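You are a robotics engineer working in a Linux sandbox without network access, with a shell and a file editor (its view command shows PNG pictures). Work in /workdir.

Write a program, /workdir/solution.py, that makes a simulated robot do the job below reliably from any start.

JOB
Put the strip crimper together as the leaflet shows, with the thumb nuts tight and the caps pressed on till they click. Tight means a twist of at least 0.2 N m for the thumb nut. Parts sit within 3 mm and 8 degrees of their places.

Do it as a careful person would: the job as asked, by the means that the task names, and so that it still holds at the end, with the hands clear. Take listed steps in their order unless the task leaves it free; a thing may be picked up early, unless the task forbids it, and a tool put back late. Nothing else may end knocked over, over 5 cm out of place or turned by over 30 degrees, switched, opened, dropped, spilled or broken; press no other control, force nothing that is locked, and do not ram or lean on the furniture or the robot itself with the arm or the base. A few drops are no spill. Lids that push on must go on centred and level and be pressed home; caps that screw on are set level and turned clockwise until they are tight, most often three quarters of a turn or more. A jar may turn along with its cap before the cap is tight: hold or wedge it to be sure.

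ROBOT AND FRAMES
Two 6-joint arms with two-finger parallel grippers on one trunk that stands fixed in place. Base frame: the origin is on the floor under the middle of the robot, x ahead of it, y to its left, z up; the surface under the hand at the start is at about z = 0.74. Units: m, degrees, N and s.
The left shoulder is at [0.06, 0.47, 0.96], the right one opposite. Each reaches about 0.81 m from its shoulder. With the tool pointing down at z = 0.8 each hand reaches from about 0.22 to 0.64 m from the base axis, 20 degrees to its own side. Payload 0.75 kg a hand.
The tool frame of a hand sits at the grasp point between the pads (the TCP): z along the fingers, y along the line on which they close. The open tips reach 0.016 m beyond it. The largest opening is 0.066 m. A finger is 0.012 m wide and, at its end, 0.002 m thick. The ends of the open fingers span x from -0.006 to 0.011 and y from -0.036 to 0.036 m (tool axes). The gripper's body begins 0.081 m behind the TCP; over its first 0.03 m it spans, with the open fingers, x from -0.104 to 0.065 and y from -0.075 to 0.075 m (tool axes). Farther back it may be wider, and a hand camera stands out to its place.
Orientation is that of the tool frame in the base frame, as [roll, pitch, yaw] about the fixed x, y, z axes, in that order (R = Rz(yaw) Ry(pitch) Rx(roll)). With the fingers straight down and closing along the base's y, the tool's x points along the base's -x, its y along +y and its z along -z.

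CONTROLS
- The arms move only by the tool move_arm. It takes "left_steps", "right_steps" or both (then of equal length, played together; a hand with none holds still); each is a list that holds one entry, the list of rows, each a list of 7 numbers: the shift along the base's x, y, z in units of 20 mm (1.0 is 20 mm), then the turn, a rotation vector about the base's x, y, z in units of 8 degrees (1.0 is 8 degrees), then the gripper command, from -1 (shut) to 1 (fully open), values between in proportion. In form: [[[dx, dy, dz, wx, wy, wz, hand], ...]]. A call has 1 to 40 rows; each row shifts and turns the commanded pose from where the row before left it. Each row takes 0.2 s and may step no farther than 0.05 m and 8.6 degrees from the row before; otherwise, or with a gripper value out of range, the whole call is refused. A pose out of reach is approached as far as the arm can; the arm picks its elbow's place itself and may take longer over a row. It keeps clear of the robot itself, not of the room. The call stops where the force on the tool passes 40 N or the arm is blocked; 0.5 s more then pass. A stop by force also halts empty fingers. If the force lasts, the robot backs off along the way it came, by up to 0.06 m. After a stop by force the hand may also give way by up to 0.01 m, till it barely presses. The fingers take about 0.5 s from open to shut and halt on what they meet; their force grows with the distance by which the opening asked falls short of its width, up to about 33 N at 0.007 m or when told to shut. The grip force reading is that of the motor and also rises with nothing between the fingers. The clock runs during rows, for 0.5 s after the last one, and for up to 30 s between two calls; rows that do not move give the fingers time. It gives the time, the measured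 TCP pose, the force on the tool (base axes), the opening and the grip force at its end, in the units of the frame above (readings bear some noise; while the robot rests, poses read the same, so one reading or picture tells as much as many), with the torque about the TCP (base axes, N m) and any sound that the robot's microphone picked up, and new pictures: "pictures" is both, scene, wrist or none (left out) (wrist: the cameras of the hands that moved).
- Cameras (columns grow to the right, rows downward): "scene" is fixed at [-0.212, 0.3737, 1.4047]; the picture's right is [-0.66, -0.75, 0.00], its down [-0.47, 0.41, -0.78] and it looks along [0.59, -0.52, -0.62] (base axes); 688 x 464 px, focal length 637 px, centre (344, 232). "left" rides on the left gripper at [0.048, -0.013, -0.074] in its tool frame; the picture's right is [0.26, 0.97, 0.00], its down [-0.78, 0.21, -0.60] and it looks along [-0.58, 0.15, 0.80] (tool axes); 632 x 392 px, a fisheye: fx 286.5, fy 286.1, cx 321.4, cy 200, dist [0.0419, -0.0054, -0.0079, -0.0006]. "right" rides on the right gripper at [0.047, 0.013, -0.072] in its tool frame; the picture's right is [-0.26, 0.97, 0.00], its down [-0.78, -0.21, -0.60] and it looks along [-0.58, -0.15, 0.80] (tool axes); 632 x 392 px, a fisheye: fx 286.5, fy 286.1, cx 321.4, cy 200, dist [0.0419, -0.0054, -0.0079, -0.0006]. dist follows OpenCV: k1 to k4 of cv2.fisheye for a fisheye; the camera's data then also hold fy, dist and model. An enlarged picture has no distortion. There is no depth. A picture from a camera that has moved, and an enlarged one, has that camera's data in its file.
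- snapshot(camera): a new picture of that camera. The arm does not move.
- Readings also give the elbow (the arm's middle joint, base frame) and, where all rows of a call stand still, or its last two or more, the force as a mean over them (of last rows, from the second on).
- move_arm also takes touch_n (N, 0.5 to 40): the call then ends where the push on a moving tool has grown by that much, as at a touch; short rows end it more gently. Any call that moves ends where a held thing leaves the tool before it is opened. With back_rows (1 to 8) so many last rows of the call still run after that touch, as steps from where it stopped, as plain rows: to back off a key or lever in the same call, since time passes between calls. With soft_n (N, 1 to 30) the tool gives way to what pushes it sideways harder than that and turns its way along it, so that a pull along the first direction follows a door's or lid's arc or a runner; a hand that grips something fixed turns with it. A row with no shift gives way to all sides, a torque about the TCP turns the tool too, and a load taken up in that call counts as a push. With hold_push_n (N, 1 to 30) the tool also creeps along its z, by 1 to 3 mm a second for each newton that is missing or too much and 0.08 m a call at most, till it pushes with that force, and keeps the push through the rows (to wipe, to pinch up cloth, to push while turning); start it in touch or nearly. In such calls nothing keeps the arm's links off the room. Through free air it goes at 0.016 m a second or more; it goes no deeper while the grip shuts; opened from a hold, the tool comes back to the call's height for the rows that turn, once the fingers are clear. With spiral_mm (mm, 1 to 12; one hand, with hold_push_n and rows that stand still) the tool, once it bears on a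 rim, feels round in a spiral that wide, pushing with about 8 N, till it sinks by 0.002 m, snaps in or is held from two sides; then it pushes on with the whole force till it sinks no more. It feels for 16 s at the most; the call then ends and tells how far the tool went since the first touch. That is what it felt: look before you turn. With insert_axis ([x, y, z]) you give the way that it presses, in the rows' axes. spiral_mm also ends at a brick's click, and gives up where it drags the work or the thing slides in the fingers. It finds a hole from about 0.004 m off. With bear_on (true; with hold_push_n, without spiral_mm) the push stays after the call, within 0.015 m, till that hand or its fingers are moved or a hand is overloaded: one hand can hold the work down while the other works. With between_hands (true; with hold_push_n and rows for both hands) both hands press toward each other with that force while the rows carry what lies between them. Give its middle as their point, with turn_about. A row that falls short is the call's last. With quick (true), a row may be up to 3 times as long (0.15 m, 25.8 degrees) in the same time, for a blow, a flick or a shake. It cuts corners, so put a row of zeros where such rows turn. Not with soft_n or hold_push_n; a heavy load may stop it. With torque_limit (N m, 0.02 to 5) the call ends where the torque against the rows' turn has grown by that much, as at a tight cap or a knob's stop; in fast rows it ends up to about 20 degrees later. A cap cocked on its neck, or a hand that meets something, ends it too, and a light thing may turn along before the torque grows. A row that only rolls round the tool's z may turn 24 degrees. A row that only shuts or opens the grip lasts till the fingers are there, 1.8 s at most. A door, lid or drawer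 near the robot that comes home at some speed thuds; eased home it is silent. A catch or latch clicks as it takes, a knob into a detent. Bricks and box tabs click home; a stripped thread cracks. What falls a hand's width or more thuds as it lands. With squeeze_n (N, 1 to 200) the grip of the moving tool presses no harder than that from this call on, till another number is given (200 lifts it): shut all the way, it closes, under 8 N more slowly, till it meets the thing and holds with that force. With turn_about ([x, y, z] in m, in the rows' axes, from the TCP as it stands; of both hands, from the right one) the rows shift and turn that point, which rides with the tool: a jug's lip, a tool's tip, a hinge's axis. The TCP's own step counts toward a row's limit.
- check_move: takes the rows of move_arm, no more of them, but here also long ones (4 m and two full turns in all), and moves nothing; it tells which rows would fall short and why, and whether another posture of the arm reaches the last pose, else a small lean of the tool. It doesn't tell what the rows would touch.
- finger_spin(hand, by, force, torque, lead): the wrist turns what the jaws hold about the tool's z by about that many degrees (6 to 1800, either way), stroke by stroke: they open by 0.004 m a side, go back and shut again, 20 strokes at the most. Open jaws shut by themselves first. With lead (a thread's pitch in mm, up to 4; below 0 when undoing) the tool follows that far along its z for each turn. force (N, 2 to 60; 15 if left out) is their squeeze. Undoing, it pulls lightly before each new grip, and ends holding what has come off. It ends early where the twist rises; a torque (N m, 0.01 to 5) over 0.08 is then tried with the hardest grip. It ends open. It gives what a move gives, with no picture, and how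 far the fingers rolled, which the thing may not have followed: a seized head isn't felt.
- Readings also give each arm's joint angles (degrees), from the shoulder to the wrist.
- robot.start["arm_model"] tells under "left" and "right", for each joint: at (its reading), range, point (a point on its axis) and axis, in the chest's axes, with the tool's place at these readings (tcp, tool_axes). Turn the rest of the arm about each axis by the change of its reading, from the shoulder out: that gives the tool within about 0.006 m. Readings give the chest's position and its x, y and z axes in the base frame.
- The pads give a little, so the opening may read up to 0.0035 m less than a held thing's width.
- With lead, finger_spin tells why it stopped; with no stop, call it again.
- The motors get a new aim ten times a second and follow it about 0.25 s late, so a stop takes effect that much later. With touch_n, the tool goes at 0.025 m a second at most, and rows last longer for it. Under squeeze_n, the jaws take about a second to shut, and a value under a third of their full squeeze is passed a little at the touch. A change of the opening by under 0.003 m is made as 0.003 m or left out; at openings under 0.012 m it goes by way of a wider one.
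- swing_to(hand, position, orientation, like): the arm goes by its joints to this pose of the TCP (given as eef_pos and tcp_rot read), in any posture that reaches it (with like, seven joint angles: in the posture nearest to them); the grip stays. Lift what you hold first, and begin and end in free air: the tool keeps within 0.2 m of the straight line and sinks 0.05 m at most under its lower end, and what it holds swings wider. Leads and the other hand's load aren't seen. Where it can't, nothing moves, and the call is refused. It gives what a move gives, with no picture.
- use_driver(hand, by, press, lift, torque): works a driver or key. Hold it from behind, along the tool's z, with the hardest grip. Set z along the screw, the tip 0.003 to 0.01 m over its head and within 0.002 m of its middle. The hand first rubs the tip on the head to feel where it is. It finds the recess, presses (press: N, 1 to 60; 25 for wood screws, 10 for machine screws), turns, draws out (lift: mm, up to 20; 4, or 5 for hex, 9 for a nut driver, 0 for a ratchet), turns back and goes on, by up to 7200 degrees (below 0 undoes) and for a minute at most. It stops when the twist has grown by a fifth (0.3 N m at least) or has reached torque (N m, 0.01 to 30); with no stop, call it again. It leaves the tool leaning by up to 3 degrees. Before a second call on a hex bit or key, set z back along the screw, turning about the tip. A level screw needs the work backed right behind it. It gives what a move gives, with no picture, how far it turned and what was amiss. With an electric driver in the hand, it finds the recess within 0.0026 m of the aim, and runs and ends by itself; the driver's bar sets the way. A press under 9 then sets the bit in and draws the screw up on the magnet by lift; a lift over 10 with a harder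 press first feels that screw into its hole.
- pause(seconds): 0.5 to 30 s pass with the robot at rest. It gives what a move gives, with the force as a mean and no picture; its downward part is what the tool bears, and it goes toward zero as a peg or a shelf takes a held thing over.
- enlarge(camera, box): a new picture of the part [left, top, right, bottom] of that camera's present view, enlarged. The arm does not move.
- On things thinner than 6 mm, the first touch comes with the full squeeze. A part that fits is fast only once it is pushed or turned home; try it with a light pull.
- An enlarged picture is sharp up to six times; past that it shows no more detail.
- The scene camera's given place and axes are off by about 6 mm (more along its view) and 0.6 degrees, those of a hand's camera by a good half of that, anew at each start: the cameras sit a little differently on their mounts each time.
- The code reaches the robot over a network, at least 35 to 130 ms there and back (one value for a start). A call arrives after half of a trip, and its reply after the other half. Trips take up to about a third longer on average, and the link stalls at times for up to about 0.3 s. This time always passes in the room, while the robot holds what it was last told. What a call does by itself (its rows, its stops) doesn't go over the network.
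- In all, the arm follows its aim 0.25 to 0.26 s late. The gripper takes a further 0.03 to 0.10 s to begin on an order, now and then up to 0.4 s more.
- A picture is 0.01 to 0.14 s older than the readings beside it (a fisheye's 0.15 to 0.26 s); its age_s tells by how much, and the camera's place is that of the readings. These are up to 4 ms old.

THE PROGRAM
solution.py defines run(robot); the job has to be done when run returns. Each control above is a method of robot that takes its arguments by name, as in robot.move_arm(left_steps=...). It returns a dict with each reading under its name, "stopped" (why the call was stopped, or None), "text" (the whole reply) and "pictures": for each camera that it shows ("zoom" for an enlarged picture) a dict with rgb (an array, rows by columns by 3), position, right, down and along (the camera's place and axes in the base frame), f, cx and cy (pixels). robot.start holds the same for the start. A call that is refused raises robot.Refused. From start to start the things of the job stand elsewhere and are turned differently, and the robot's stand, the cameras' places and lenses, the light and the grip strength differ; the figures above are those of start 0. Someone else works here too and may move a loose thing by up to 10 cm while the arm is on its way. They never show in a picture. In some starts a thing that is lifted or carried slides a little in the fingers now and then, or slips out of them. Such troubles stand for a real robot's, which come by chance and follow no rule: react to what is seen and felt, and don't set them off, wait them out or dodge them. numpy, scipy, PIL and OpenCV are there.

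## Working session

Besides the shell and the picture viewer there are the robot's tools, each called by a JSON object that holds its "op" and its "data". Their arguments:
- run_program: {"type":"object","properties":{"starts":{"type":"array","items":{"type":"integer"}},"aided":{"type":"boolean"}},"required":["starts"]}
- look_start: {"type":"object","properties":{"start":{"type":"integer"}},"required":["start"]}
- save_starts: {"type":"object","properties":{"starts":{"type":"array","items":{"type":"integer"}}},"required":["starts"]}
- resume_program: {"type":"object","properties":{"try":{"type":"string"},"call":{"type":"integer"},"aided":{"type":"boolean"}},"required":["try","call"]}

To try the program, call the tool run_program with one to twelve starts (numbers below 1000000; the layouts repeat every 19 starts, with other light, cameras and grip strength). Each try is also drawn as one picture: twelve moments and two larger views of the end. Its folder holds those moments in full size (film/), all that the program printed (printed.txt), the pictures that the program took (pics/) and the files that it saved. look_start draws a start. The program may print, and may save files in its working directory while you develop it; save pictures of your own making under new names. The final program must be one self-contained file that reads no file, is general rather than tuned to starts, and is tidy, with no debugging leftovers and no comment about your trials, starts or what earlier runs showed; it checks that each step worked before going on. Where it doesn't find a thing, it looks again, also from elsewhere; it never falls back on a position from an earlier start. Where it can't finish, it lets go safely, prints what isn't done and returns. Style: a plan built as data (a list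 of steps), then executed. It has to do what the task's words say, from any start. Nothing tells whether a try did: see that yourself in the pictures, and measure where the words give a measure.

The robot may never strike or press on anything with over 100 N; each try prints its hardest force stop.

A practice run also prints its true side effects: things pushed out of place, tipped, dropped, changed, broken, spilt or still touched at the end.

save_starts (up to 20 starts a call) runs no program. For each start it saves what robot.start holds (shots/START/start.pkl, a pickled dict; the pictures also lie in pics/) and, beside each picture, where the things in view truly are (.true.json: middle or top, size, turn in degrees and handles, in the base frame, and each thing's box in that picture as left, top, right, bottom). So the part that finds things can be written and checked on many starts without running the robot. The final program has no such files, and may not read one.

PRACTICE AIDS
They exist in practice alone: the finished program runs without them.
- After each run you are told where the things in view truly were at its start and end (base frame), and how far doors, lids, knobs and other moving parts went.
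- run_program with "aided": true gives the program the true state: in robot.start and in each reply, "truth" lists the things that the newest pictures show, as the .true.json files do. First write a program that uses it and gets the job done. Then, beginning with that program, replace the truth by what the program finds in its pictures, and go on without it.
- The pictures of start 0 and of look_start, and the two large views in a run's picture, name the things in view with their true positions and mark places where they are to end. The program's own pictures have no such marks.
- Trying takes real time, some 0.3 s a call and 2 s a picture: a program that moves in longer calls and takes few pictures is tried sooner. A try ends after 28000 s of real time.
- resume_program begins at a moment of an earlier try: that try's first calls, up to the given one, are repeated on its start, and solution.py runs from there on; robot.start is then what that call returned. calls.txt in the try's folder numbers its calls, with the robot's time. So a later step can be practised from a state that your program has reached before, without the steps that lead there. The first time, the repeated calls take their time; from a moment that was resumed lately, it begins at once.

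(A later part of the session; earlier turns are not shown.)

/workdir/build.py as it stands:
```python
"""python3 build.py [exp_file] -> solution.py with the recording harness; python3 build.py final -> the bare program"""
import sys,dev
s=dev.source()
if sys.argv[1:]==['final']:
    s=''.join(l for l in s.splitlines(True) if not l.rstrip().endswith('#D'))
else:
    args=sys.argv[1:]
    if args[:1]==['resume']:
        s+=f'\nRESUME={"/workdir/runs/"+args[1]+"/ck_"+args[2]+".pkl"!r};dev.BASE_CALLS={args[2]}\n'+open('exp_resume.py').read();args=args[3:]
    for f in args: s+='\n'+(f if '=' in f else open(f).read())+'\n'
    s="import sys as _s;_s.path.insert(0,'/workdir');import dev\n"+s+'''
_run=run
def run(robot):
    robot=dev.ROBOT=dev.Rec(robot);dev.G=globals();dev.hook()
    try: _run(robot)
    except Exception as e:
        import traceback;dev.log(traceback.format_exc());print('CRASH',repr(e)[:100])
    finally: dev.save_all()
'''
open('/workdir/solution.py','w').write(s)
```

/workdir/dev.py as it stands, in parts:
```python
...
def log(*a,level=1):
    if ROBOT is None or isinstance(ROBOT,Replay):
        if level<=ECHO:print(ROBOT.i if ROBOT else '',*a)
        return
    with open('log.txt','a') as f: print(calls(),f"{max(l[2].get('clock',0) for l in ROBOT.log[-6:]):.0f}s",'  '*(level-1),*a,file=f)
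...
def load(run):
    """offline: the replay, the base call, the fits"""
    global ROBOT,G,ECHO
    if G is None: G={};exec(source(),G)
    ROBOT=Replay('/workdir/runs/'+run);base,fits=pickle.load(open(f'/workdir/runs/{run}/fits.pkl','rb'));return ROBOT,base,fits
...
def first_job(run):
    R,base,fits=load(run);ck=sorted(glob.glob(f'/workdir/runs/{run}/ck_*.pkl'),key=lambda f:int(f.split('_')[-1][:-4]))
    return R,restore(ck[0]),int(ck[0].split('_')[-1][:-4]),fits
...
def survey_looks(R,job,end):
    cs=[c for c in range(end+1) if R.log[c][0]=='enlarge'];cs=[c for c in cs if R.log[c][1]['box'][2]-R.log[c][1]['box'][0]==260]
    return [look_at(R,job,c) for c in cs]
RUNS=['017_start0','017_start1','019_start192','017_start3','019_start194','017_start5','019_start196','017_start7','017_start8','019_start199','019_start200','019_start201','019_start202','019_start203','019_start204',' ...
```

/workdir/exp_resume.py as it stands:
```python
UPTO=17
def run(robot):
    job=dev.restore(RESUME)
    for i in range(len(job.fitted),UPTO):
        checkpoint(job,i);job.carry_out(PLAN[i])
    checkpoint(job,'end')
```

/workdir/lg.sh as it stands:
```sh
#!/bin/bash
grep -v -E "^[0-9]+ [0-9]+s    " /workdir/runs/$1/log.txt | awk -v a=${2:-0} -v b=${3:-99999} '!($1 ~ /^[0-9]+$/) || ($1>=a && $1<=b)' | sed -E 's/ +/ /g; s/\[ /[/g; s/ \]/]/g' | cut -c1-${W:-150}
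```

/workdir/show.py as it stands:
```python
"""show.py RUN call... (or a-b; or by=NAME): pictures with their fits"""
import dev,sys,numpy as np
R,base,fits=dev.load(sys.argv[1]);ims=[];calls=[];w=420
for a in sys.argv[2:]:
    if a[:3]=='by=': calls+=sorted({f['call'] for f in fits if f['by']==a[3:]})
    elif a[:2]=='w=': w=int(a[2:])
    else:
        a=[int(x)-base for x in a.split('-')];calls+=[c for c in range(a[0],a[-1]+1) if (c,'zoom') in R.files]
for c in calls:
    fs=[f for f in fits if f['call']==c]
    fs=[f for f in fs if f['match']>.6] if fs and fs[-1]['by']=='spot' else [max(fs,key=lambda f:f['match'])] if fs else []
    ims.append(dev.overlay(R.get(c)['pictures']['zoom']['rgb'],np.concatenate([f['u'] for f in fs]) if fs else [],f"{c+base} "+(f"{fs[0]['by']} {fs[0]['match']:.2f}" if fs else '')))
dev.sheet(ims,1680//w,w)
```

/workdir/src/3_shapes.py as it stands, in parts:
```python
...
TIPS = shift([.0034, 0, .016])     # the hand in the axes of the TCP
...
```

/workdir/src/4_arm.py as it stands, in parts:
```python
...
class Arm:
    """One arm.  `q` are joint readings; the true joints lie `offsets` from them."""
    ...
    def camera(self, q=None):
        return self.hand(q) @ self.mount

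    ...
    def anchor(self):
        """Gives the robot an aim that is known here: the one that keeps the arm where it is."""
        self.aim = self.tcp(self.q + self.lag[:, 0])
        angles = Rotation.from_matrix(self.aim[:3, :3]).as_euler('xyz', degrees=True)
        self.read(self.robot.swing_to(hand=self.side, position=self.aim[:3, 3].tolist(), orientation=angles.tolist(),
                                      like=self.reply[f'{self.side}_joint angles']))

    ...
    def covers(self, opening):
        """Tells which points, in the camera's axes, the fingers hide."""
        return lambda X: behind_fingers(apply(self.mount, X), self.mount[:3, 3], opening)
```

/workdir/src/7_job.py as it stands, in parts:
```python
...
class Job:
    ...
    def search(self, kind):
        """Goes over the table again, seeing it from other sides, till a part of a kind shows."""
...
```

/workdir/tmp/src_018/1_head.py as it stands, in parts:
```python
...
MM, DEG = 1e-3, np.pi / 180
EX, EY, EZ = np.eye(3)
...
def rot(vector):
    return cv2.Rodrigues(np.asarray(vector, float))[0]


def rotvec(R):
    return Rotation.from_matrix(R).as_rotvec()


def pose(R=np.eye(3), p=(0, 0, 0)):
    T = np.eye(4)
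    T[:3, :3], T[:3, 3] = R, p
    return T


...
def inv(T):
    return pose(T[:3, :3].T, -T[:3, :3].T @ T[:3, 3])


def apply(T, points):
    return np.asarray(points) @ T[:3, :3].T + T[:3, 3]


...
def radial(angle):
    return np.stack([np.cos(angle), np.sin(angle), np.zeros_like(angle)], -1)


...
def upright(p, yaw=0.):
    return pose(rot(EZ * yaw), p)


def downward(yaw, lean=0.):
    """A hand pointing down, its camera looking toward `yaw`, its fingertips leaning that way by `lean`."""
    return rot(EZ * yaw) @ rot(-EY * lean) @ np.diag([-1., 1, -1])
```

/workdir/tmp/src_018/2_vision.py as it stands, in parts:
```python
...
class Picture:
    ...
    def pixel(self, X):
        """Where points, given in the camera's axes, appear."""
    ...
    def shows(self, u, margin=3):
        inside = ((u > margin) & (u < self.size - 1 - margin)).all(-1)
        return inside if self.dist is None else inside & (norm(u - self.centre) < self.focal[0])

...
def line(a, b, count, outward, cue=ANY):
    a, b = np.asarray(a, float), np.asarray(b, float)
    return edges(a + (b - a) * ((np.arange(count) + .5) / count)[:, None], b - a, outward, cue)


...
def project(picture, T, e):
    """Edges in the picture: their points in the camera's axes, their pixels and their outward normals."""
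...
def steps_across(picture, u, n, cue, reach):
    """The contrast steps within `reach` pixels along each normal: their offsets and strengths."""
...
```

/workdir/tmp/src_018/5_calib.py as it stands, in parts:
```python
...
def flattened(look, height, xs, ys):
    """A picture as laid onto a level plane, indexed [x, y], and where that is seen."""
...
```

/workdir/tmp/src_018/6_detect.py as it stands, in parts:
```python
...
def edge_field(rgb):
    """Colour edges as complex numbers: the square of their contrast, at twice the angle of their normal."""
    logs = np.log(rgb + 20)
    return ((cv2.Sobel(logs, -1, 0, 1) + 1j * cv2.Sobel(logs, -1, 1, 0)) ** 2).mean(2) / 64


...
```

View /workdir/tmp/m.png

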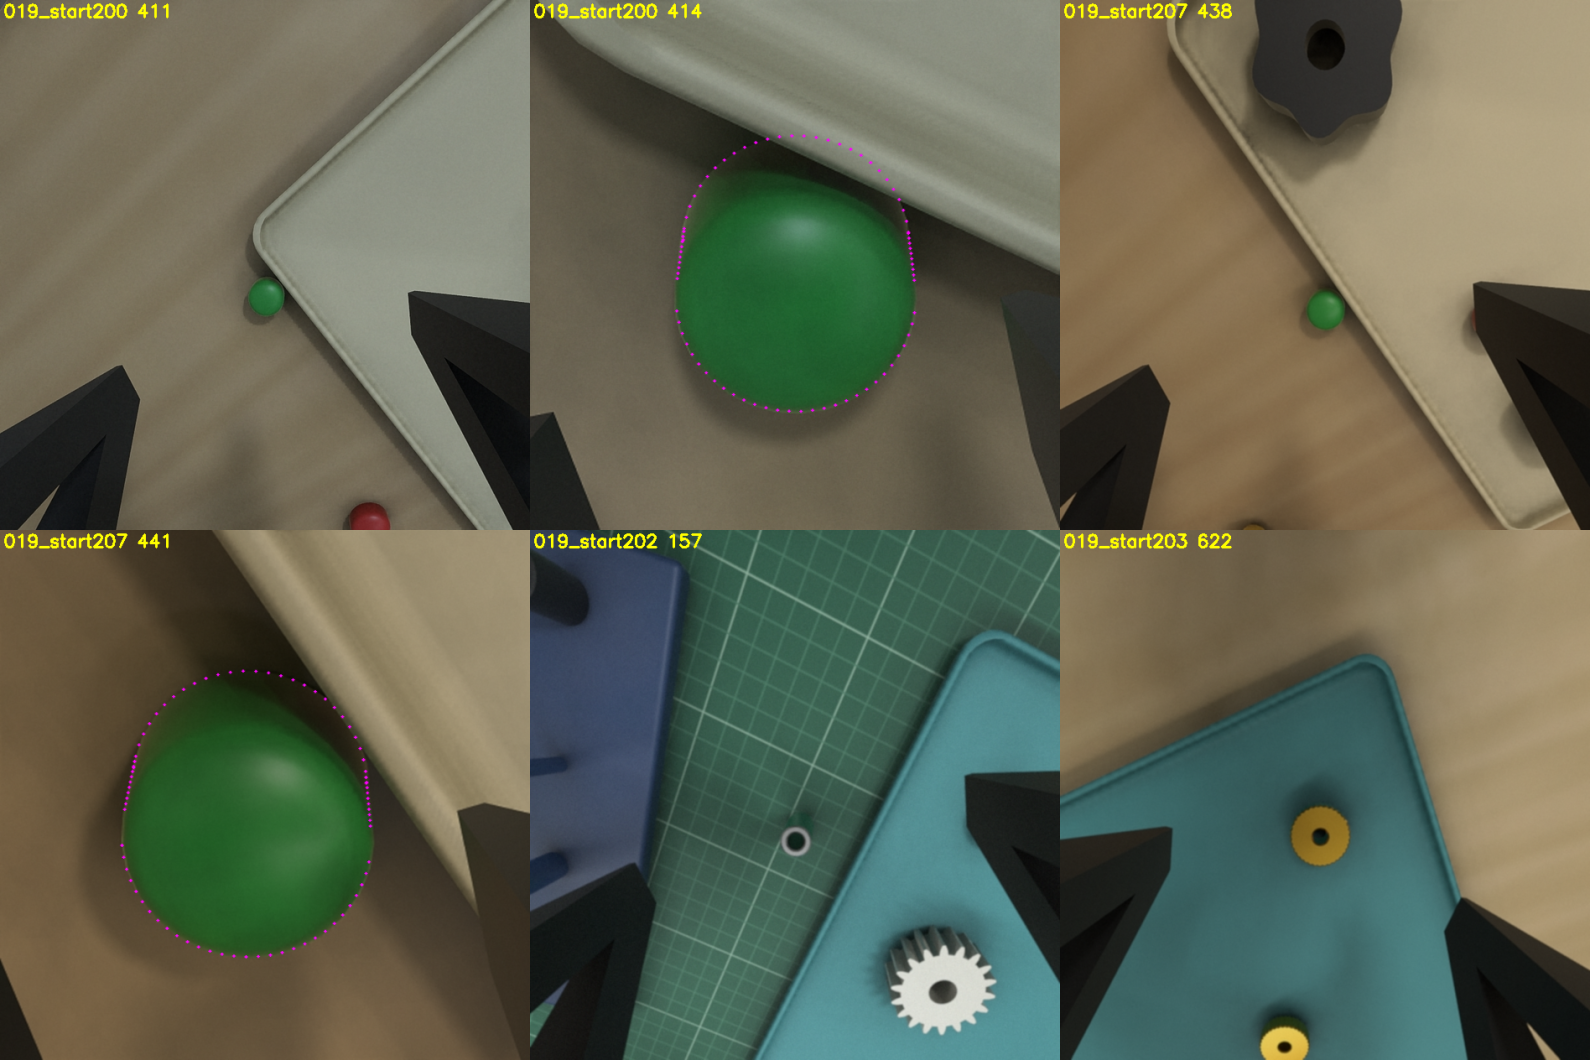

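```bash
cd /workdir; python3 - <<'E'
import re,glob,collections,numpy as np
D=collections.defaultdict(list)
for f in glob.glob('runs/019_*/log.txt'):
    kind=None
    for l in open(f):
        m=re.search(r'grasp (.*?) (left|right) yaw .* lean (\d+)',l)
        if m: kind=m[1]
        m=re.search(r'shut .* opening ([\d.]+) ([\d.]+)',l)
        if m: D[kind].append(float(m[1])*1000)
for k,v in D.items(): print(k,len(v),np.round(np.sort(v)[[0,1,2,len(v)//2,-3,-2,-1]],1))
E
cat > tmp/tray.py <<'E'
import sys;sys.path.insert(0,'/workdir')
import dev,numpy as np,cv2,time,pickle
from scipy.optimize import least_squares
res=[]
for run in dev.RUNS[2:19:3]:
    R,job,end,fits=dev.first_job(run);G=dev.G;globals().update({k:v for k,v in G.items() if k[0]!='_'})
    looks=dev.survey_looks(R,job,end)
    def outline(H,r,n=30):
        c=[radial((np.linspace(0,90,3)+90*k)*DEG)*r+[x*(H-r),y*(H-r),0] for k,(x,y) in enumerate([(1,1),(-1,1),(-1,-1),(1,-1)])]
        return np.concatenate([line(c[k][-1],c[(k+1)%4][0],n,radial(np.array((k+1)*90*DEG))) for k in range(4)])
    t=time.time();cell=.002;xs,ys=np.arange(.1,.75,cell),np.arange(-.8,.5,cell);tot=0;cnt=0
    for look in looks[:12]:
        rgb,seen=flattened(look,.749,xs,ys);f=edge_field(rgb);tot=tot+f/(abs(f)+.03**2)*seen;cnt=cnt+seen
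    F=(tot/np.maximum(cnt,1)).astype(np.complex64);best=[]
    for yaw in np.arange(-12,12,1.5)*DEG:
        e=outline(.13,.012,120);p=np.round(apply(upright((0,0,0),yaw),e[:,0])[:,:2]/cell).astype(int)+95;n=e[:,2]@rot(EZ*yaw).T
        K=np.zeros((191,191),np.complex64);np.add.at(K,(p[:,0],p[:,1]),(n[:,0]+1j*n[:,1])**2/len(e))
        best.append(cv2.filter2D(F.real,-1,K.real,borderType=0)+cv2.filter2D(F.imag,-1,K.imag,borderType=0))
    best=np.array(best);trays=[]
    for _ in range(3):
        k,i,j=np.unravel_index(best.argmax(),best.shape);trays.append((best[k,i,j],xs[i],ys[j],-12+1.5*k));best[:,max(i-60,0):i+60,max(j-60,0):j+60]=0
    print(run,np.round(trays,3).tolist(),round(time.time()-t,1))
    for s,x,y,a in trays[:2]:
        side=job.right if y<-.1 else job.left;p=np.array([x,y,.749,a*DEG,.13])
        for reach in 12,6,3,2:
            obs=[]
            for look in looks:
                if look.arm is not side: continue
                T=inv(look.arm.camera(look.q))@upright(p[:3],p[3]);e=outline(p[4],.014);X=apply(T,e[:,0]);ok=look.picture.shows(look.picture.pixel(X))&~look.arm.covers(look.opening)(X)
                if ok.sum()<8: continue
                X,u,n=project(look.picture,T,e[ok]);off,st=steps_across(look.picture,u,n,e[ok][:,3],reach);b=st.argmax(1);o=off[np.arange(len(b)),b];g=st.max(1)>.03
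                obs.append((look,np.flatnonzero(ok)[g],(u+n*o[:,None])[g],n[g]))
            f=lambda p:np.concatenate([((l.picture.pixel(apply(inv(l.arm.camera(l.q))@upright(p[:3],p[3]),outline(p[4],.014)[i,0]))-u)*n).sum(1) for l,i,u,n in obs])
            sol=least_squares(f,p,loss='cauchy',f_scale=reach/3,x_scale=.01);p=sol.x
        print('    ',side.side,p[:3],round(p[3]/DEG,1),'H',round(p[4]*1000,1),len(sol.fun),np.median(abs(sol.fun)).round(2),'base z',job.base[2,3].round(4))
E
python3 tmp/tray.py
```

```text
spacer sleeve 34 [14.4 14.4 14.4 14.7 14.8 14.9 14.9]
steel bush 22 [10.6 10.7 10.7 10.8 10.9 10.9 11. ]
bronze collar 28 [24.2 24.2 24.3 24.4 24.8 24.8 24.8]
plain roller 22 [44.6 44.6 44.6 44.7 44.8 44.8 44.8]
driving roller 11 [44.6 44.6 44.6 44.7 44.8 44.8 44.8]
guide roller 33 [20.4 20.4 20.4 20.6 20.8 20.8 24.3]
green cap 32 [14.6 14.6 14.6 14.8 17.9 18.2 18.8]
bridge plate 9 [39.2 39.2 39.2 39.3 39.3 39.3 39.4]
thumb nut 224 [24.3 24.3 24.3 24.5 25.  25.  25. ]
knob 6 [48.9 48.9 49.  49.  49.  49.  49. ]
red cap 5 [20.6 20.6 20.7 20.7 20.7 20.9 21. ]
<function run at 0x7f338194ac00> [[0.949, 0.492, 0.142, 6.0], [0.941, 0.488, -0.372, 0.0], [0.568, 0.544, -0.116, 1.5]] 0.8
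     left [0.4916 0.1401 0.7539] 5.6 H 128.1 361 0.26 base z 0.7564
     right [ 0.4884 -0.3729  0.7511] -0.2 H 130.4 375 0.4 base z 0.7564
<function run at 0x7f338194ac00> [[0.955, 0.382, 0.012, 0.0], [0.923, 0.37, -0.52, 1.5], [0.436, 0.444, -0.252, 1.5]] 0.8
     left [0.3818 0.0121 0.7483] -0.2 H 129.8 290 0.53 base z 0.7557
     right [ 0.371  -0.5204  0.747 ] 0.9 H 130.7 374 0.75 base z 0.7557
<function run at 0x7f338194ac00> [[0.94, 0.432, -0.528, 0.0], [0.914, 0.42, 0.012, 3.0], [0.484, 0.364, -0.274, 0.0]] 1.0
     right [ 0.4303 -0.5287  0.7507] 0.0 H 129.3 390 0.58 base z 0.7561
     left [0.4175 0.0111 0.7548] 2.6 H 128.0 295 0.54 base z 0.7561
<function run at 0x7f338194ac00> [[0.922, 0.4, -0.374, 0.0], [0.898, 0.446, 0.16, 0.0], [0.487, 0.492, -0.108, 1.5]] 0.8
     right [ 0.4015 -0.3737  0.7508] 0.2 H 130.1 318 0.44 base z 0.7569
     left [0.4471 0.1575 0.7505] -1.1 H 129.0 306 0.26 base z 0.7569
<function run at 0x7f338194ac00> [[0.959, 0.38, 0.122, 1.5], [0.921, 0.378, -0.41, 3.0], [0.466, 0.398, -0.142, 1.5]] 0.9
     left [0.3781 0.1195 0.7541] 1.3 H 127.4 367 0.45 base z 0.7561
     right [ 0.3777 -0.4123  0.7497] 3.3 H 129.0 349 0.22 base z 0.7561
<function run at 0x7f338194ac00> [[0.928, 0.426, -0.47, 0.0], [0.926, 0.442, 0.066, 1.5], [0.42, 0.364, -0.21, 0.0]] 0.9
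     right [ 0.4308 -0.4697  0.7522] -0.1 H 130.3 387 0.35 base z 0.7564
     left [0.4401 0.0651 0.7529] 0.7 H 128.1 339 0.4 base z 0.7564
```

```bash
cd /workdir; grep -h -E " down " runs/019_start200/log.txt | awk '$1>415 && $1<455' | cut -c1-60; grep -h -E " down " runs/019_start207/log.txt | awk '$1>440 && $1<500' | cut -c1-60; grep -l "opening 0.0243" runs/019*/log.txt | head -0; for f in runs/019*/log.txt; do awk -v f=$f '/grasp /{k=$4" "$5} /shut /{if(k=="guide roller" && $(NF-1)>0.022) print f,$0}' $f; done; W=140 ./lg.sh 019_start192 49 182 | grep -E "far|TROUBLE|base|===" | head -40; grep haul runs/019_start192/log.txt | cut -c1-130
```

```text
417 520s    down [-3.4  1.8 -8.5]
433 538s    down [-5.8  0.3 -7.9]
434 539s    down [-5.7  0.4 -8.1]
435 540s    down [-6.1  0.3 -7.8]
450 558s    down [-3.7  4.  -9.2]
451 559s    down [-3.9  4.1 -9.3]
452 560s    down [-4.   4.2 -9.3]
445 573s    down [-2.1 -0.2 -8.6]
446 574s    down [-3.  -0.2 -8.6]
447 575s    down [-3.1 -0.3 -8.6]
464 595s    down [ 1.8 -1.1 -1.4]
465 596s    down [ 1.8 -1.4 -1.2]
466 597s    down [ 1.6 -1.4 -1.3]
467 598s    down [ 1.5 -1.3 -1.2]
468 599s    down [ 1.4 -1.4 -1.2]
469 600s    down [ 1.5 -1.  -1.5]
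488 624s    down [-0.2  0.1 -1.2]
489 625s    down [-0.6 -0.6 -1.1]
490 626s    down [-0.6 -0.4 -1.2]
491 627s    down [-0.6 -0.4 -1.2]
492 628s    down [-0.5 -0.4 -1.2]
493 629s    down [-0.6 -0.4 -1.1]
runs/019_start192/log.txt 479 608s  shut [0.4 0.1 0.6] opening 0.0243 33.5
51 83s base 0.93 322 [0.04 0.02 -0.05 0.51 0.24 0.77] sd [0.06 0.05 0.12]
76 110s TROUBLE the right arm was stopped: stopped in row 2 (right hand): the held thing left the tool; the commanded pose is now the measur
80 114s base 0.15 515 [0.01 0.01 1.43 0.95 2.06 -0.03] sd [0.35 0.4 0.91]
80 114s base 0.34 511 [-0.03 0.01 5.16 5.1 -7.56 -0.44] sd [0.15 0.11 0.37]
80 114s base 0.8 512 [-0.06 0. 5.17 -50.86 -12.64 -0.33] sd [0.05 0.06 0.2]
80 114s base 0.81 512 [-0.06 -0. 5.16 -50.85 -12.64 -0.34] sd [0.05 0.06 0.19]
82 116s base 0.85 310 [0.06 0.02 -0.12 0.51 1.11 -0.63] sd [0.13 0.06 0.18]
84 116s far 0.588
86 118s base 0.94 336 [0.03 -0.03 0.06 0.03 0.06 0.38] sd [0.06 0.05 0.14]
106 140s base 0.81 514 [-0.05 0.06 0.16 0.55 2.11 0.61] sd [0.07 0.06 0.22]
106 140s base 0.81 514 [-0.05 0.06 0.16 0.55 2.11 0.63] sd [0.07 0.06 0.22]
106 140s base 0.81 514 [-0.08 0.05 0.16 0.55 2.1 0.62] sd [0.07 0.06 0.22]
106 140s base 0.81 514 [-0.09 0.06 0.16 0.55 2.1 0.62] sd [0.07 0.06 0.22]
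106 140s far 0.574
124 163s base 0.92 289 [-0.03 -0.01 -0.09 0.11 0.51 -1.03] sd [0.07 0.06 0.14]
125 165s === step hover 
127 165s base 0.95 151 [0.03 -0.01 -0.06 0.32 -0.03 -0.02] sd [0.07 0.08 0.2]
144 184s === step 1 spacer sleeve
144 184s far 0.575
179 235s TROUBLE the other outer stud is out of reach
57 91s    haul [-0.1 -0.2 -0.1] [ 0.1 -0.3  0.5 -0.  -0.2  0.1] [12.7 10.   0.2]
58 92s    haul [-0.1 -0.3 -0.1] [ 0.4 -0.5  0.9 -0.1  0.1  0.4] [16.9 13.4 -2.4]
59 93s    haul [-1.5 -1.7 -0.2] [ 0.7 -0.7  1.2 -0.   0.5  0.5] [23.9 16.3 -6.8]
60 94s    haul [-5.6 -4.5  0.1] [ 1.1 -0.7  1.2  0.2  0.9  0.3] [24.4 15.5 -7.2]
61 95s    haul [-9.5 -7.5  0.1] [ 1.5 -0.6  0.9  0.3  1.1  0.3] [24.5 13.5 -6.2]
62 96s    haul [-10.5  -7.9  -0.1] [ 2.1 -0.7  1.1  0.5  0.9  0.1] [21.3  8.9 -6.7]
63 97s    haul [-14.3  -9.1   0.1] [ 2.7 -0.6  0.9  0.6  1.   0.1] [24.9 11.9 -5.7]
64 98s    haul [-17.3  -9.3   0.3] [ 3.3 -0.5  0.8  0.8  0.9  0.1] [21.7  9.1 -6.9]
65 99s    haul [-18.6  -9.4   0.1] [ 4.  -0.5  0.8  0.8  0.9  0.3] [26.3  8.9 -6.7]
66 100s    haul [-21.   -9.4   0.2] [ 4.8 -0.6  1.   0.9  0.7  0.4] [24.8  6.8 -6.1]
67 101s    haul [-26.2  -7.9   0.2] [ 5.2 -0.7  1.2  1.3  0.4  0.2] [24.6  3.7 -5. ]
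68 102s    haul [-30.   -6.8   0.2] [ 5.7 -0.6  1.2  1.5  0.3  0.1] [25.9  5.  -4.8]
69 103s    haul [-34.2  -4.9   0.4] [ 6.  -0.5  1.   1.7  0.3  0.1] [24.5  2.5 -3.1]
70 104s    haul [-39.4  -2.2   0.3] [ 6.1 -0.4  0.9  1.8  0.4  0. ] [21.9  0.6 -4.5]
71 105s    haul [-42.7  -0.6   0.4] [ 6.2 -0.5  1.   1.7  0.3  0.3] [23.   2.4 -5. ]
72 106s    haul [-46.3   1.2   0.7] [ 6.2 -0.5  1.1  1.5  0.3  0.5] [25.   2.8 -0.2]
73 107s    haul [-50.7   2.7   0.5] [ 6.1 -0.4  1.   1.3  0.5  0.7] [23.9  3.5 -0.5]
74 108s    haul [-54.    3.    0.4] [ 5.8 -0.4  1.1  1.4  0.5  0.3] [24.2  4.8 -0.6]
75 109s    haul [-57.1   3.2   0.6] [ 5.6 -0.4  1.   1.5  0.7  0. ] [20.7  2.   0. ]
92 126s    haul [-0.1 -0.1 -0. ] [ 0.1 -0.3  0.6  0.  -0.3  0.1] [-1.9 -2.7  0.5]
93 127s    haul [-0.  -0.2 -0.1] [ 0.3 -0.8  1.5 -0.  -0.6  0.3] [15.1 13.2  1.5]
94 128s    haul [-0.3 -0.3  0.3] [ 0.7 -0.9  1.8 -0.  -0.1  0.3] [22.  17.2 -0.1]
95 129s    haul [-3.7 -3.1  0.4] [ 1.1 -0.7  1.5  0.1  0.7  0.2] [24.3 19.1 -0.1]
96 130s    haul [-5.4 -4.2  0.2] [ 1.5 -0.7  1.5  0.3  1.2  0.2] [22.7 16.2  1.4]
97 131s    haul [-10.2  -6.7   0.3] [ 2.  -0.6  1.3  0.5  1.4  0.2] [21.7 13.8  0.3]
98 132s    haul [-11.6  -7.6   0.3] [ 2.6 -0.6  1.4  0.6  1.2  0.3] [18.8  9.3  0.8]
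99 133s    haul [-15.   -8.4   0.3] [ 3.2 -0.7  1.5  0.7  0.9  0.4] [26.1 13.2  0. ]
100 134s    haul [-15.   -8.5   0.3] [ 3.8 -0.6  1.4  0.9  0.8  0.4] [26.  10.4 -0.3]
101 135s    haul [-15.   -8.5   0.4] [ 4.4 -0.5  1.2  1.1  0.8  0.3] [22.1  5.8 -0.4]
```

```bash
cd /workdir; cat > exp_keep.py <<'E'
def run(robot):
    import re
    arm=Arm(robot,'right');arm.anchor()
    first=True
    for z in .745,.80:
      for y in .05,-.05,-.12,-.16,-.2,-.25,-.3,-.45:
        out=[]
        for yaw in range(-135,181,45):
            aim=pose(downward(yaw*DEG),[.33,y,z])@inv(TIPS)
            step=np.r_[(aim[:3,3]-arm.aim[:3,3])/.02,rotvec(aim[:3,:3]@arm.aim[:3,:3].T)/(8*DEG),0]
            rows=[step.tolist()]+[[-.5,0,0,0,0,0,0]]*20
            try: r=robot.check_move(right_steps=[rows])
            except robot.Refused as e: print(e);return
            t=r['text']
            if first: print({k:v for k,v in r.items() if k!='pictures'});first=False
            m=re.search(r"row (\d+)[^;]*?body",t)
            m=re.findall(r"row (\d+): ([^;)]*)",t)
            out.append(f'{.33-.01*(int(m[0][0])-1):.2f}{"b" if "body" in m[0][1] else "?"}' if m else '  -  ')
            log(z,y,yaw,t[:400].replace('\n','|'))
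        print(z,y,*out)
E
python3 build.py exp_keep.py
```

```text
(no output)
```

{"op": "run_program", "data": {"starts": [5]}}

```text
start 5: the program ran to its end; ended at 12 s after 129 calls; force stops 0; side effects: none; picture: runs/020_start5/film.png
truly, at the start (base frame, m): crimper base middle [0.324, -0.247, 0.784], turned -50.0 degrees; steel bush middle [0.455, -0.065, 0.761], turned -90.0 degrees; bronze collar middle [0.305, -0.065, 0.748], turned -90.0 degrees; spacer sleeve middle [0.348, 0.211, 0.757], turned -102.0 degrees; guide roller middle [0.41, 0.195, 0.755], turned 71.0 degrees; bronze collar middle [0.295, -0.441, 0.748], turned -89.0 degrees; spacer sleeve middle [0.296, -0.493, 0.761], turned -89.0 degrees; guide roller middle [0.318, -0.533, 0.759], turned 159.0 degrees; plain fluted roller middle [0.38, -0.055, 0.756], turned -90.0 degrees; driving roller middle [0.362, -0.449, 0.767], turned -89.0 degrees; bridge plate middle [0.451, -0.518, 0.756], turned -89.0 degrees; turning knob middle [0.391, -0.715, 0.75], turned -4.0 degrees; guide cap middle [0.388, 0.006, 0.75], turned -29.0 degrees; guide cap middle [0.408, -0.607, 0.75], turned -150.0 degrees; thumb nut middle [0.348, 0.033, 0.751], turned 112.0 degrees; thumb nut middle [0.373, 0.115, 0.751], turned -54.0 degrees
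truly, at the end (base frame, m): crimper base middle [0.324, -0.247, 0.784], turned -50.0 degrees; steel bush middle [0.455, -0.065, 0.761], turned -90.0 degrees; bronze collar middle [0.305, -0.065, 0.748], turned -90.0 degrees; spacer sleeve middle [0.348, 0.211, 0.757], turned -102.0 degrees; guide roller middle [0.41, 0.195, 0.755], turned 71.0 degrees; bronze collar middle [0.295, -0.441, 0.748], turned -89.0 degrees; spacer sleeve middle [0.296, -0.493, 0.761], turned -89.0 degrees; guide roller middle [0.318, -0.533, 0.759], turned 159.0 degrees; plain fluted roller middle [0.38, -0.055, 0.756], turned -90.0 degrees; driving roller middle [0.362, -0.449, 0.767], turned -89.0 degrees; bridge plate middle [0.451, -0.518, 0.756], turned -89.0 degrees; turning knob middle [0.391, -0.715, 0.75], turned -4.0 degrees; guide cap middle [0.388, 0.006, 0.75], turned -29.0 degrees; guide cap middle [0.408, -0.607, 0.75], turned -150.0 degrees; thumb nut middle [0.348, 0.033, 0.751], turned 112.0 degrees; thumb nut middle [0.373, 0.115, 0.751], turned -54.0 degrees
{'stopped': None, 'text': 'right hand would fall short: row 1, 2, 3, 4, 5, 6, 7, 8, 9, 10, 11, 12, 13, 14, 15, 16, 17, 18, 19, 20, 21 (row 1: joint 6 at its end (1 is at the shoulder); short by 0.049 m and 20.0 degrees; no clear posture reaches the last pose from here)', 'right hand would fall short': 'row 1, 2, 3, 4, 5, 6, 7, 8, 9, 10, 11, 12, 13, 14, 15, 16, 17, 18, 19, 20, 21 (row 1: joint 6 at its end (1 is at the shoulder); short by 0.049 m and 20.0 degrees; no clear posture reaches the last pose from here)'}
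0.745 0.05 0.33? 0.25b 0.23b 0.23b 0.23b 0.25b 0.24b 0.20b
0.745 -0.05 0.33? 0.25b 0.23b 0.22b 0.23b 0.25b 0.24b 0.20b
0.745 -0.12 0.33? 0.25b 0.23b 0.22b 0.23b 0.25b 0.24b 0.20b
0.745 -0.16 0.33? 0.25b 0.23b 0.22b 0.23b 0.25b 0.24b 0.20b
0.745 -0.2 0.33? 0.25b 0.23b 0.22b 0.23b 0.25b 0.24b 0.20b
0.745 -0.25 0.28? 0.25b 0.23b 0.22b 0.23b 0.25b 0.24b 0.20b
0.745 -0.3 0.24b 0.25b 0.23b 0.22b 0.23b 0.25b 0.24b 0.20b
0.745 -0.45 0.25b 0.25b 0.23b 0.23b 0.23b 0.25b 0.24b 0.28b
0.8 0.05 0.33? 0.22b 0.21b 0.18b 0.21b 0.22b 0.22b 0.19b
0.8 -0.05 0.33? 0.22b 0.21b 0.18b 0.21b 0.22b 0.22b 0.19b
0.8 -0.12 0.33? 0.22b 0.21b 0.18b 0.21b 0.22b 0.22b 0.19b
0.8 -0.16 0.33? 0.22b 0.21b 0.18b 0.21b 0.22b 0.22b 0.19b
0.8 -0.2 0.33? 0.22b 0.21b 0.18b 0.21b 0.22b 0.22b 0.19b
0.8 -0.25 0.29? 0.22b 0.21b 0.18b 0.21b 0.22b 0.22b 0.19b
0.8 -0.3 0.24? 0.22b 0.21b 0.18b 0.21b 0.22b 0.22b 0.19b
0.8 -0.45 0.22b 0.23b 0.22b 0.21b 0.22b 0.23b 0.22b 0.24b
```

{"op": "save_starts", "data": {"starts": [300,301,302,303,304,305,306,307,308,309,310,311,312,313,314,315,316,317,318,319]}}

```text
shots/300: start.pkl, pics/000_scene.true.json, pics/000_right.true.json, pics/000_left.true.json
shots/301: start.pkl, pics/000_scene.true.json, pics/000_right.true.json, pics/000_left.true.json
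shots/302: start.pkl, pics/000_scene.true.json, pics/000_right.true.json, pics/000_left.true.json
shots/303: start.pkl, pics/000_scene.true.json, pics/000_right.true.json, pics/000_left.true.json
shots/304: start.pkl, pics/000_scene.true.json, pics/000_right.true.json, pics/000_left.true.json
shots/305: start.pkl, pics/000_scene.true.json, pics/000_right.true.json, pics/000_left.true.json
shots/306: start.pkl, pics/000_scene.true.json, pics/000_right.true.json, pics/000_left.true.json
shots/307: start.pkl, pics/000_scene.true.json, pics/000_right.true.json, pics/000_left.true.json
shots/308: start.pkl, pics/000_scene.true.json, pics/000_right.true.json, pics/000_left.true.json
shots/309: start.pkl, pics/000_scene.true.json, pics/000_right.true.json, pics/000_left.true.json
shots/310: start.pkl, pics/000_scene.true.json, pics/000_right.true.json, pics/000_left.true.json
shots/311: start.pkl, pics/000_scene.true.json, pics/000_right.true.json, pics/000_left.true.json
shots/312: start.pkl, pics/000_scene.true.json, pics/000_right.true.json, pics/000_left.true.json
shots/313: start.pkl, pics/000_scene.true.json, pics/000_right.true.json, pics/000_left.true.json
shots/314: start.pkl, pics/000_scene.true.json, pics/000_right.true.json, pics/000_left.true.json
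shots/315: start.pkl, pics/000_scene.true.json, pics/000_right.true.json, pics/000_left.true.json
shots/316: start.pkl, pics/000_scene.true.json, pics/000_right.true.json, pics/000_left.true.json
shots/317: start.pkl, pics/000_scene.true.json, pics/000_right.true.json, pics/000_left.true.json
shots/318: start.pkl, pics/000_scene.true.json, pics/000_right.true.json, pics/000_left.true.json
shots/319: start.pkl, pics/000_scene.true.json, pics/000_right.true.json, pics/000_left.true.json
```

{"op": "save_starts", "data": {"starts": [320,321,322,323,324,325,326,327,328,329,330,331,332,333,334,335,336,337,338,339]}}

```text
shots/320: start.pkl, pics/000_scene.true.json, pics/000_right.true.json, pics/000_left.true.json
shots/321: start.pkl, pics/000_scene.true.json, pics/000_right.true.json, pics/000_left.true.json
shots/322: start.pkl, pics/000_scene.true.json, pics/000_right.true.json, pics/000_left.true.json
shots/323: start.pkl, pics/000_scene.true.json, pics/000_right.true.json, pics/000_left.true.json
shots/324: start.pkl, pics/000_scene.true.json, pics/000_right.true.json, pics/000_left.true.json
shots/325: start.pkl, pics/000_scene.true.json, pics/000_right.true.json, pics/000_left.true.json
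shots/326: start.pkl, pics/000_scene.true.json, pics/000_right.true.json, pics/000_left.true.json
shots/327: start.pkl, pics/000_scene.true.json, pics/000_right.true.json, pics/000_left.true.json
shots/328: start.pkl, pics/000_scene.true.json, pics/000_right.true.json, pics/000_left.true.json
shots/329: start.pkl, pics/000_scene.true.json, pics/000_right.true.json, pics/000_left.true.json
shots/330: start.pkl, pics/000_scene.true.json, pics/000_right.true.json, pics/000_left.true.json
shots/331: start.pkl, pics/000_scene.true.json, pics/000_right.true.json, pics/000_left.true.json
shots/332: start.pkl, pics/000_scene.true.json, pics/000_right.true.json, pics/000_left.true.json
shots/333: start.pkl, pics/000_scene.true.json, pics/000_right.true.json, pics/000_left.true.json
shots/334: start.pkl, pics/000_scene.true.json, pics/000_right.true.json, pics/000_left.true.json
shots/335: start.pkl, pics/000_scene.true.json, pics/000_right.true.json, pics/000_left.true.json
shots/336: start.pkl, pics/000_scene.true.json, pics/000_right.true.json, pics/000_left.true.json
shots/337: start.pkl, pics/000_scene.true.json, pics/000_right.true.json, pics/000_left.true.json
shots/338: start.pkl, pics/000_scene.true.json, pics/000_right.true.json, pics/000_left.true.json
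shots/339: start.pkl, pics/000_scene.true.json, pics/000_right.true.json, pics/000_left.true.json
```

```bash
cd /workdir; cat > tmp/cast.py <<'E'
import pickle,glob,numpy as np,cv2
np.set_printoptions(precision=2,suppress=True,linewidth=170)
S={int(f.split('/')[1]):pickle.load(open(f,'rb')) for f in glob.glob('shots/*/start.pkl')}
for side in 'left','right':
    ims={k:np.float32(s['pictures'][side]['rgb']) for k,s in S.items()}
    A=np.array(list(ims.values())).mean(3);m=cv2.erode(np.uint8((A.max(0)<80)&(A.min(0)>12)),np.ones((5,5)))>0;m[:150]=0;m[:,:140]=0;m[:,500:]=0
    rows=[]
    for k,im in ims.items():
        f=np.median(im[m],0);f=im[m].mean(0)
        r,g,b=np.log(im+5).transpose(2,0,1);mat=cv2.erode(np.uint8((g-r>.15)&(g-b>.08)&(g-b<.45)&(g<5)),np.ones((5,5)))>0
        c=np.median(im[mat],0) if mat.sum()>300 else np.full(3,np.nan)
        gr=im.mean(2);noise=np.median(abs(gr-cv2.blur(gr,(3,3)))[100:300,150:480])
        gx=np.hypot(cv2.Sobel(gr,-1,1,0),cv2.Sobel(gr,-1,0,1));gb=cv2.GaussianBlur(gr,(0,0),2);gy=np.hypot(cv2.Sobel(gb,-1,1,0),cv2.Sobel(gb,-1,0,1))
        rows.append([k,np.log(f[0]/f[1]),np.log(f[2]/f[1]),f[1],np.log(c[0]/c[1]),np.log(c[2]/c[1]),c[1],noise,np.percentile(gx,99.5)/np.percentile(gy,99.5)])
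    rows=np.array(rows);print(side,m.sum(),'\n mean',np.nanmean(rows,0)[1:],'\n sd  ',np.nanstd(rows,0)[1:])
    for j,name in enumerate('fR fB fG mR mB mG noise sharp'.split(),1):
        o=np.argsort(np.nan_to_num(rows[:,j],nan=np.nanmean(rows[:,j])));print(' ',name,[(int(rows[i,0]),round(rows[i,j],2)) for i in (*o[:3],*o[-3:])])
    ok=np.isfinite(rows[:,4]);print(' corr',np.corrcoef(rows[ok,1],rows[ok,4])[0,1],np.corrcoef(rows[ok,2],rows[ok,5])[0,1])
E
python3 tmp/cast.py | sed 's/np.float64//g'
```

```text
left 688 
 mean [ 0.01 -0.1  30.33 -0.51 -0.19 97.44  0.85  2.16] 
 sd   [ 0.07  0.05  4.87  0.06  0.04 13.19  0.29  0.22]
  fR [(14, (-0.15)), (328, (-0.13)), (0, (-0.12)), (319, (0.13)), (303, (0.17)), (307, (0.27))]
  fB [(307, (-0.23)), (303, (-0.23)), (338, (-0.21)), (3, (-0.02)), (14, (-0.01)), (328, (0.0))]
  fG [(338, (19.53)), (307, (21.09)), (5, (22.94)), (303, (39.66)), (335, (40.48)), (324, (47.3))]
  mR [(308, (-0.62)), (328, (-0.6)), (316, (-0.59)), (6, (-0.4)), (17, (-0.36)), (307, (-0.35))]
  mB [(303, (-0.3)), (307, (-0.27)), (326, (-0.26)), (14, (-0.14)), (1, (-0.14)), (328, (-0.12))]
  mG [(5, (67.0)), (307, (71.0)), (319, (76.0)), (303, (123.0)), (309, (125.0)), (324, (127.0))]
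  noise [(0, (0.41)), (308, (0.44)), (334, (0.48)), (10, (1.37)), (30, (1.41)), (309, (1.41))]
  sharp [(307, (1.75)), (300, (1.84)), (59, (1.85)), (318, (2.59)), (321, (2.59)), (331, (2.66))]
 corr 0.6263573255634831 0.8619019268858823
right 225 
 mean [ 0.01 -0.06 36.44 -0.47 -0.18 98.25  1.22  2.39] 
 sd   [ 0.05  0.05  5.54  0.05  0.04 12.04  0.31  0.29]
  fR [(3, (-0.09)), (328, (-0.08)), (331, (-0.07)), (336, (0.09)), (313, (0.09)), (326, (0.12))]
  fB [(326, (-0.19)), (303, (-0.17)), (314, (-0.14)), (306, (0.02)), (1, (0.03)), (3, (0.04))]
  fG [(307, (17.36)), (332, (25.78)), (302, (27.66)), (17, (45.28)), (2, (50.12)), (301, (51.28))]
  mR [(3, (-0.63)), (5, (-0.6)), (1, (-0.55)), (326, (-0.38)), (17, (-0.38)), (327, (-0.37))]
  mB [(326, (-0.3)), (303, (-0.27)), (333, (-0.23)), (328, (-0.12)), (3, (-0.11)), (337, (-0.11))]
  mG [(307, (59.0)), (5, (69.0)), (302, (70.0)), (17, (118.0)), (9, (119.0)), (301, (120.0))]
  noise [(18, (0.67)), (302, (0.67)), (326, (0.7)), (308, (1.81)), (17, (1.85)), (331, (1.89))]
  sharp [(3, (1.77)), (30, (1.78)), (16, (1.84)), (330, (2.84)), (308, (2.84)), (323, (3.17))]
 corr 0.8278980454469199 0.8264965671200765
```

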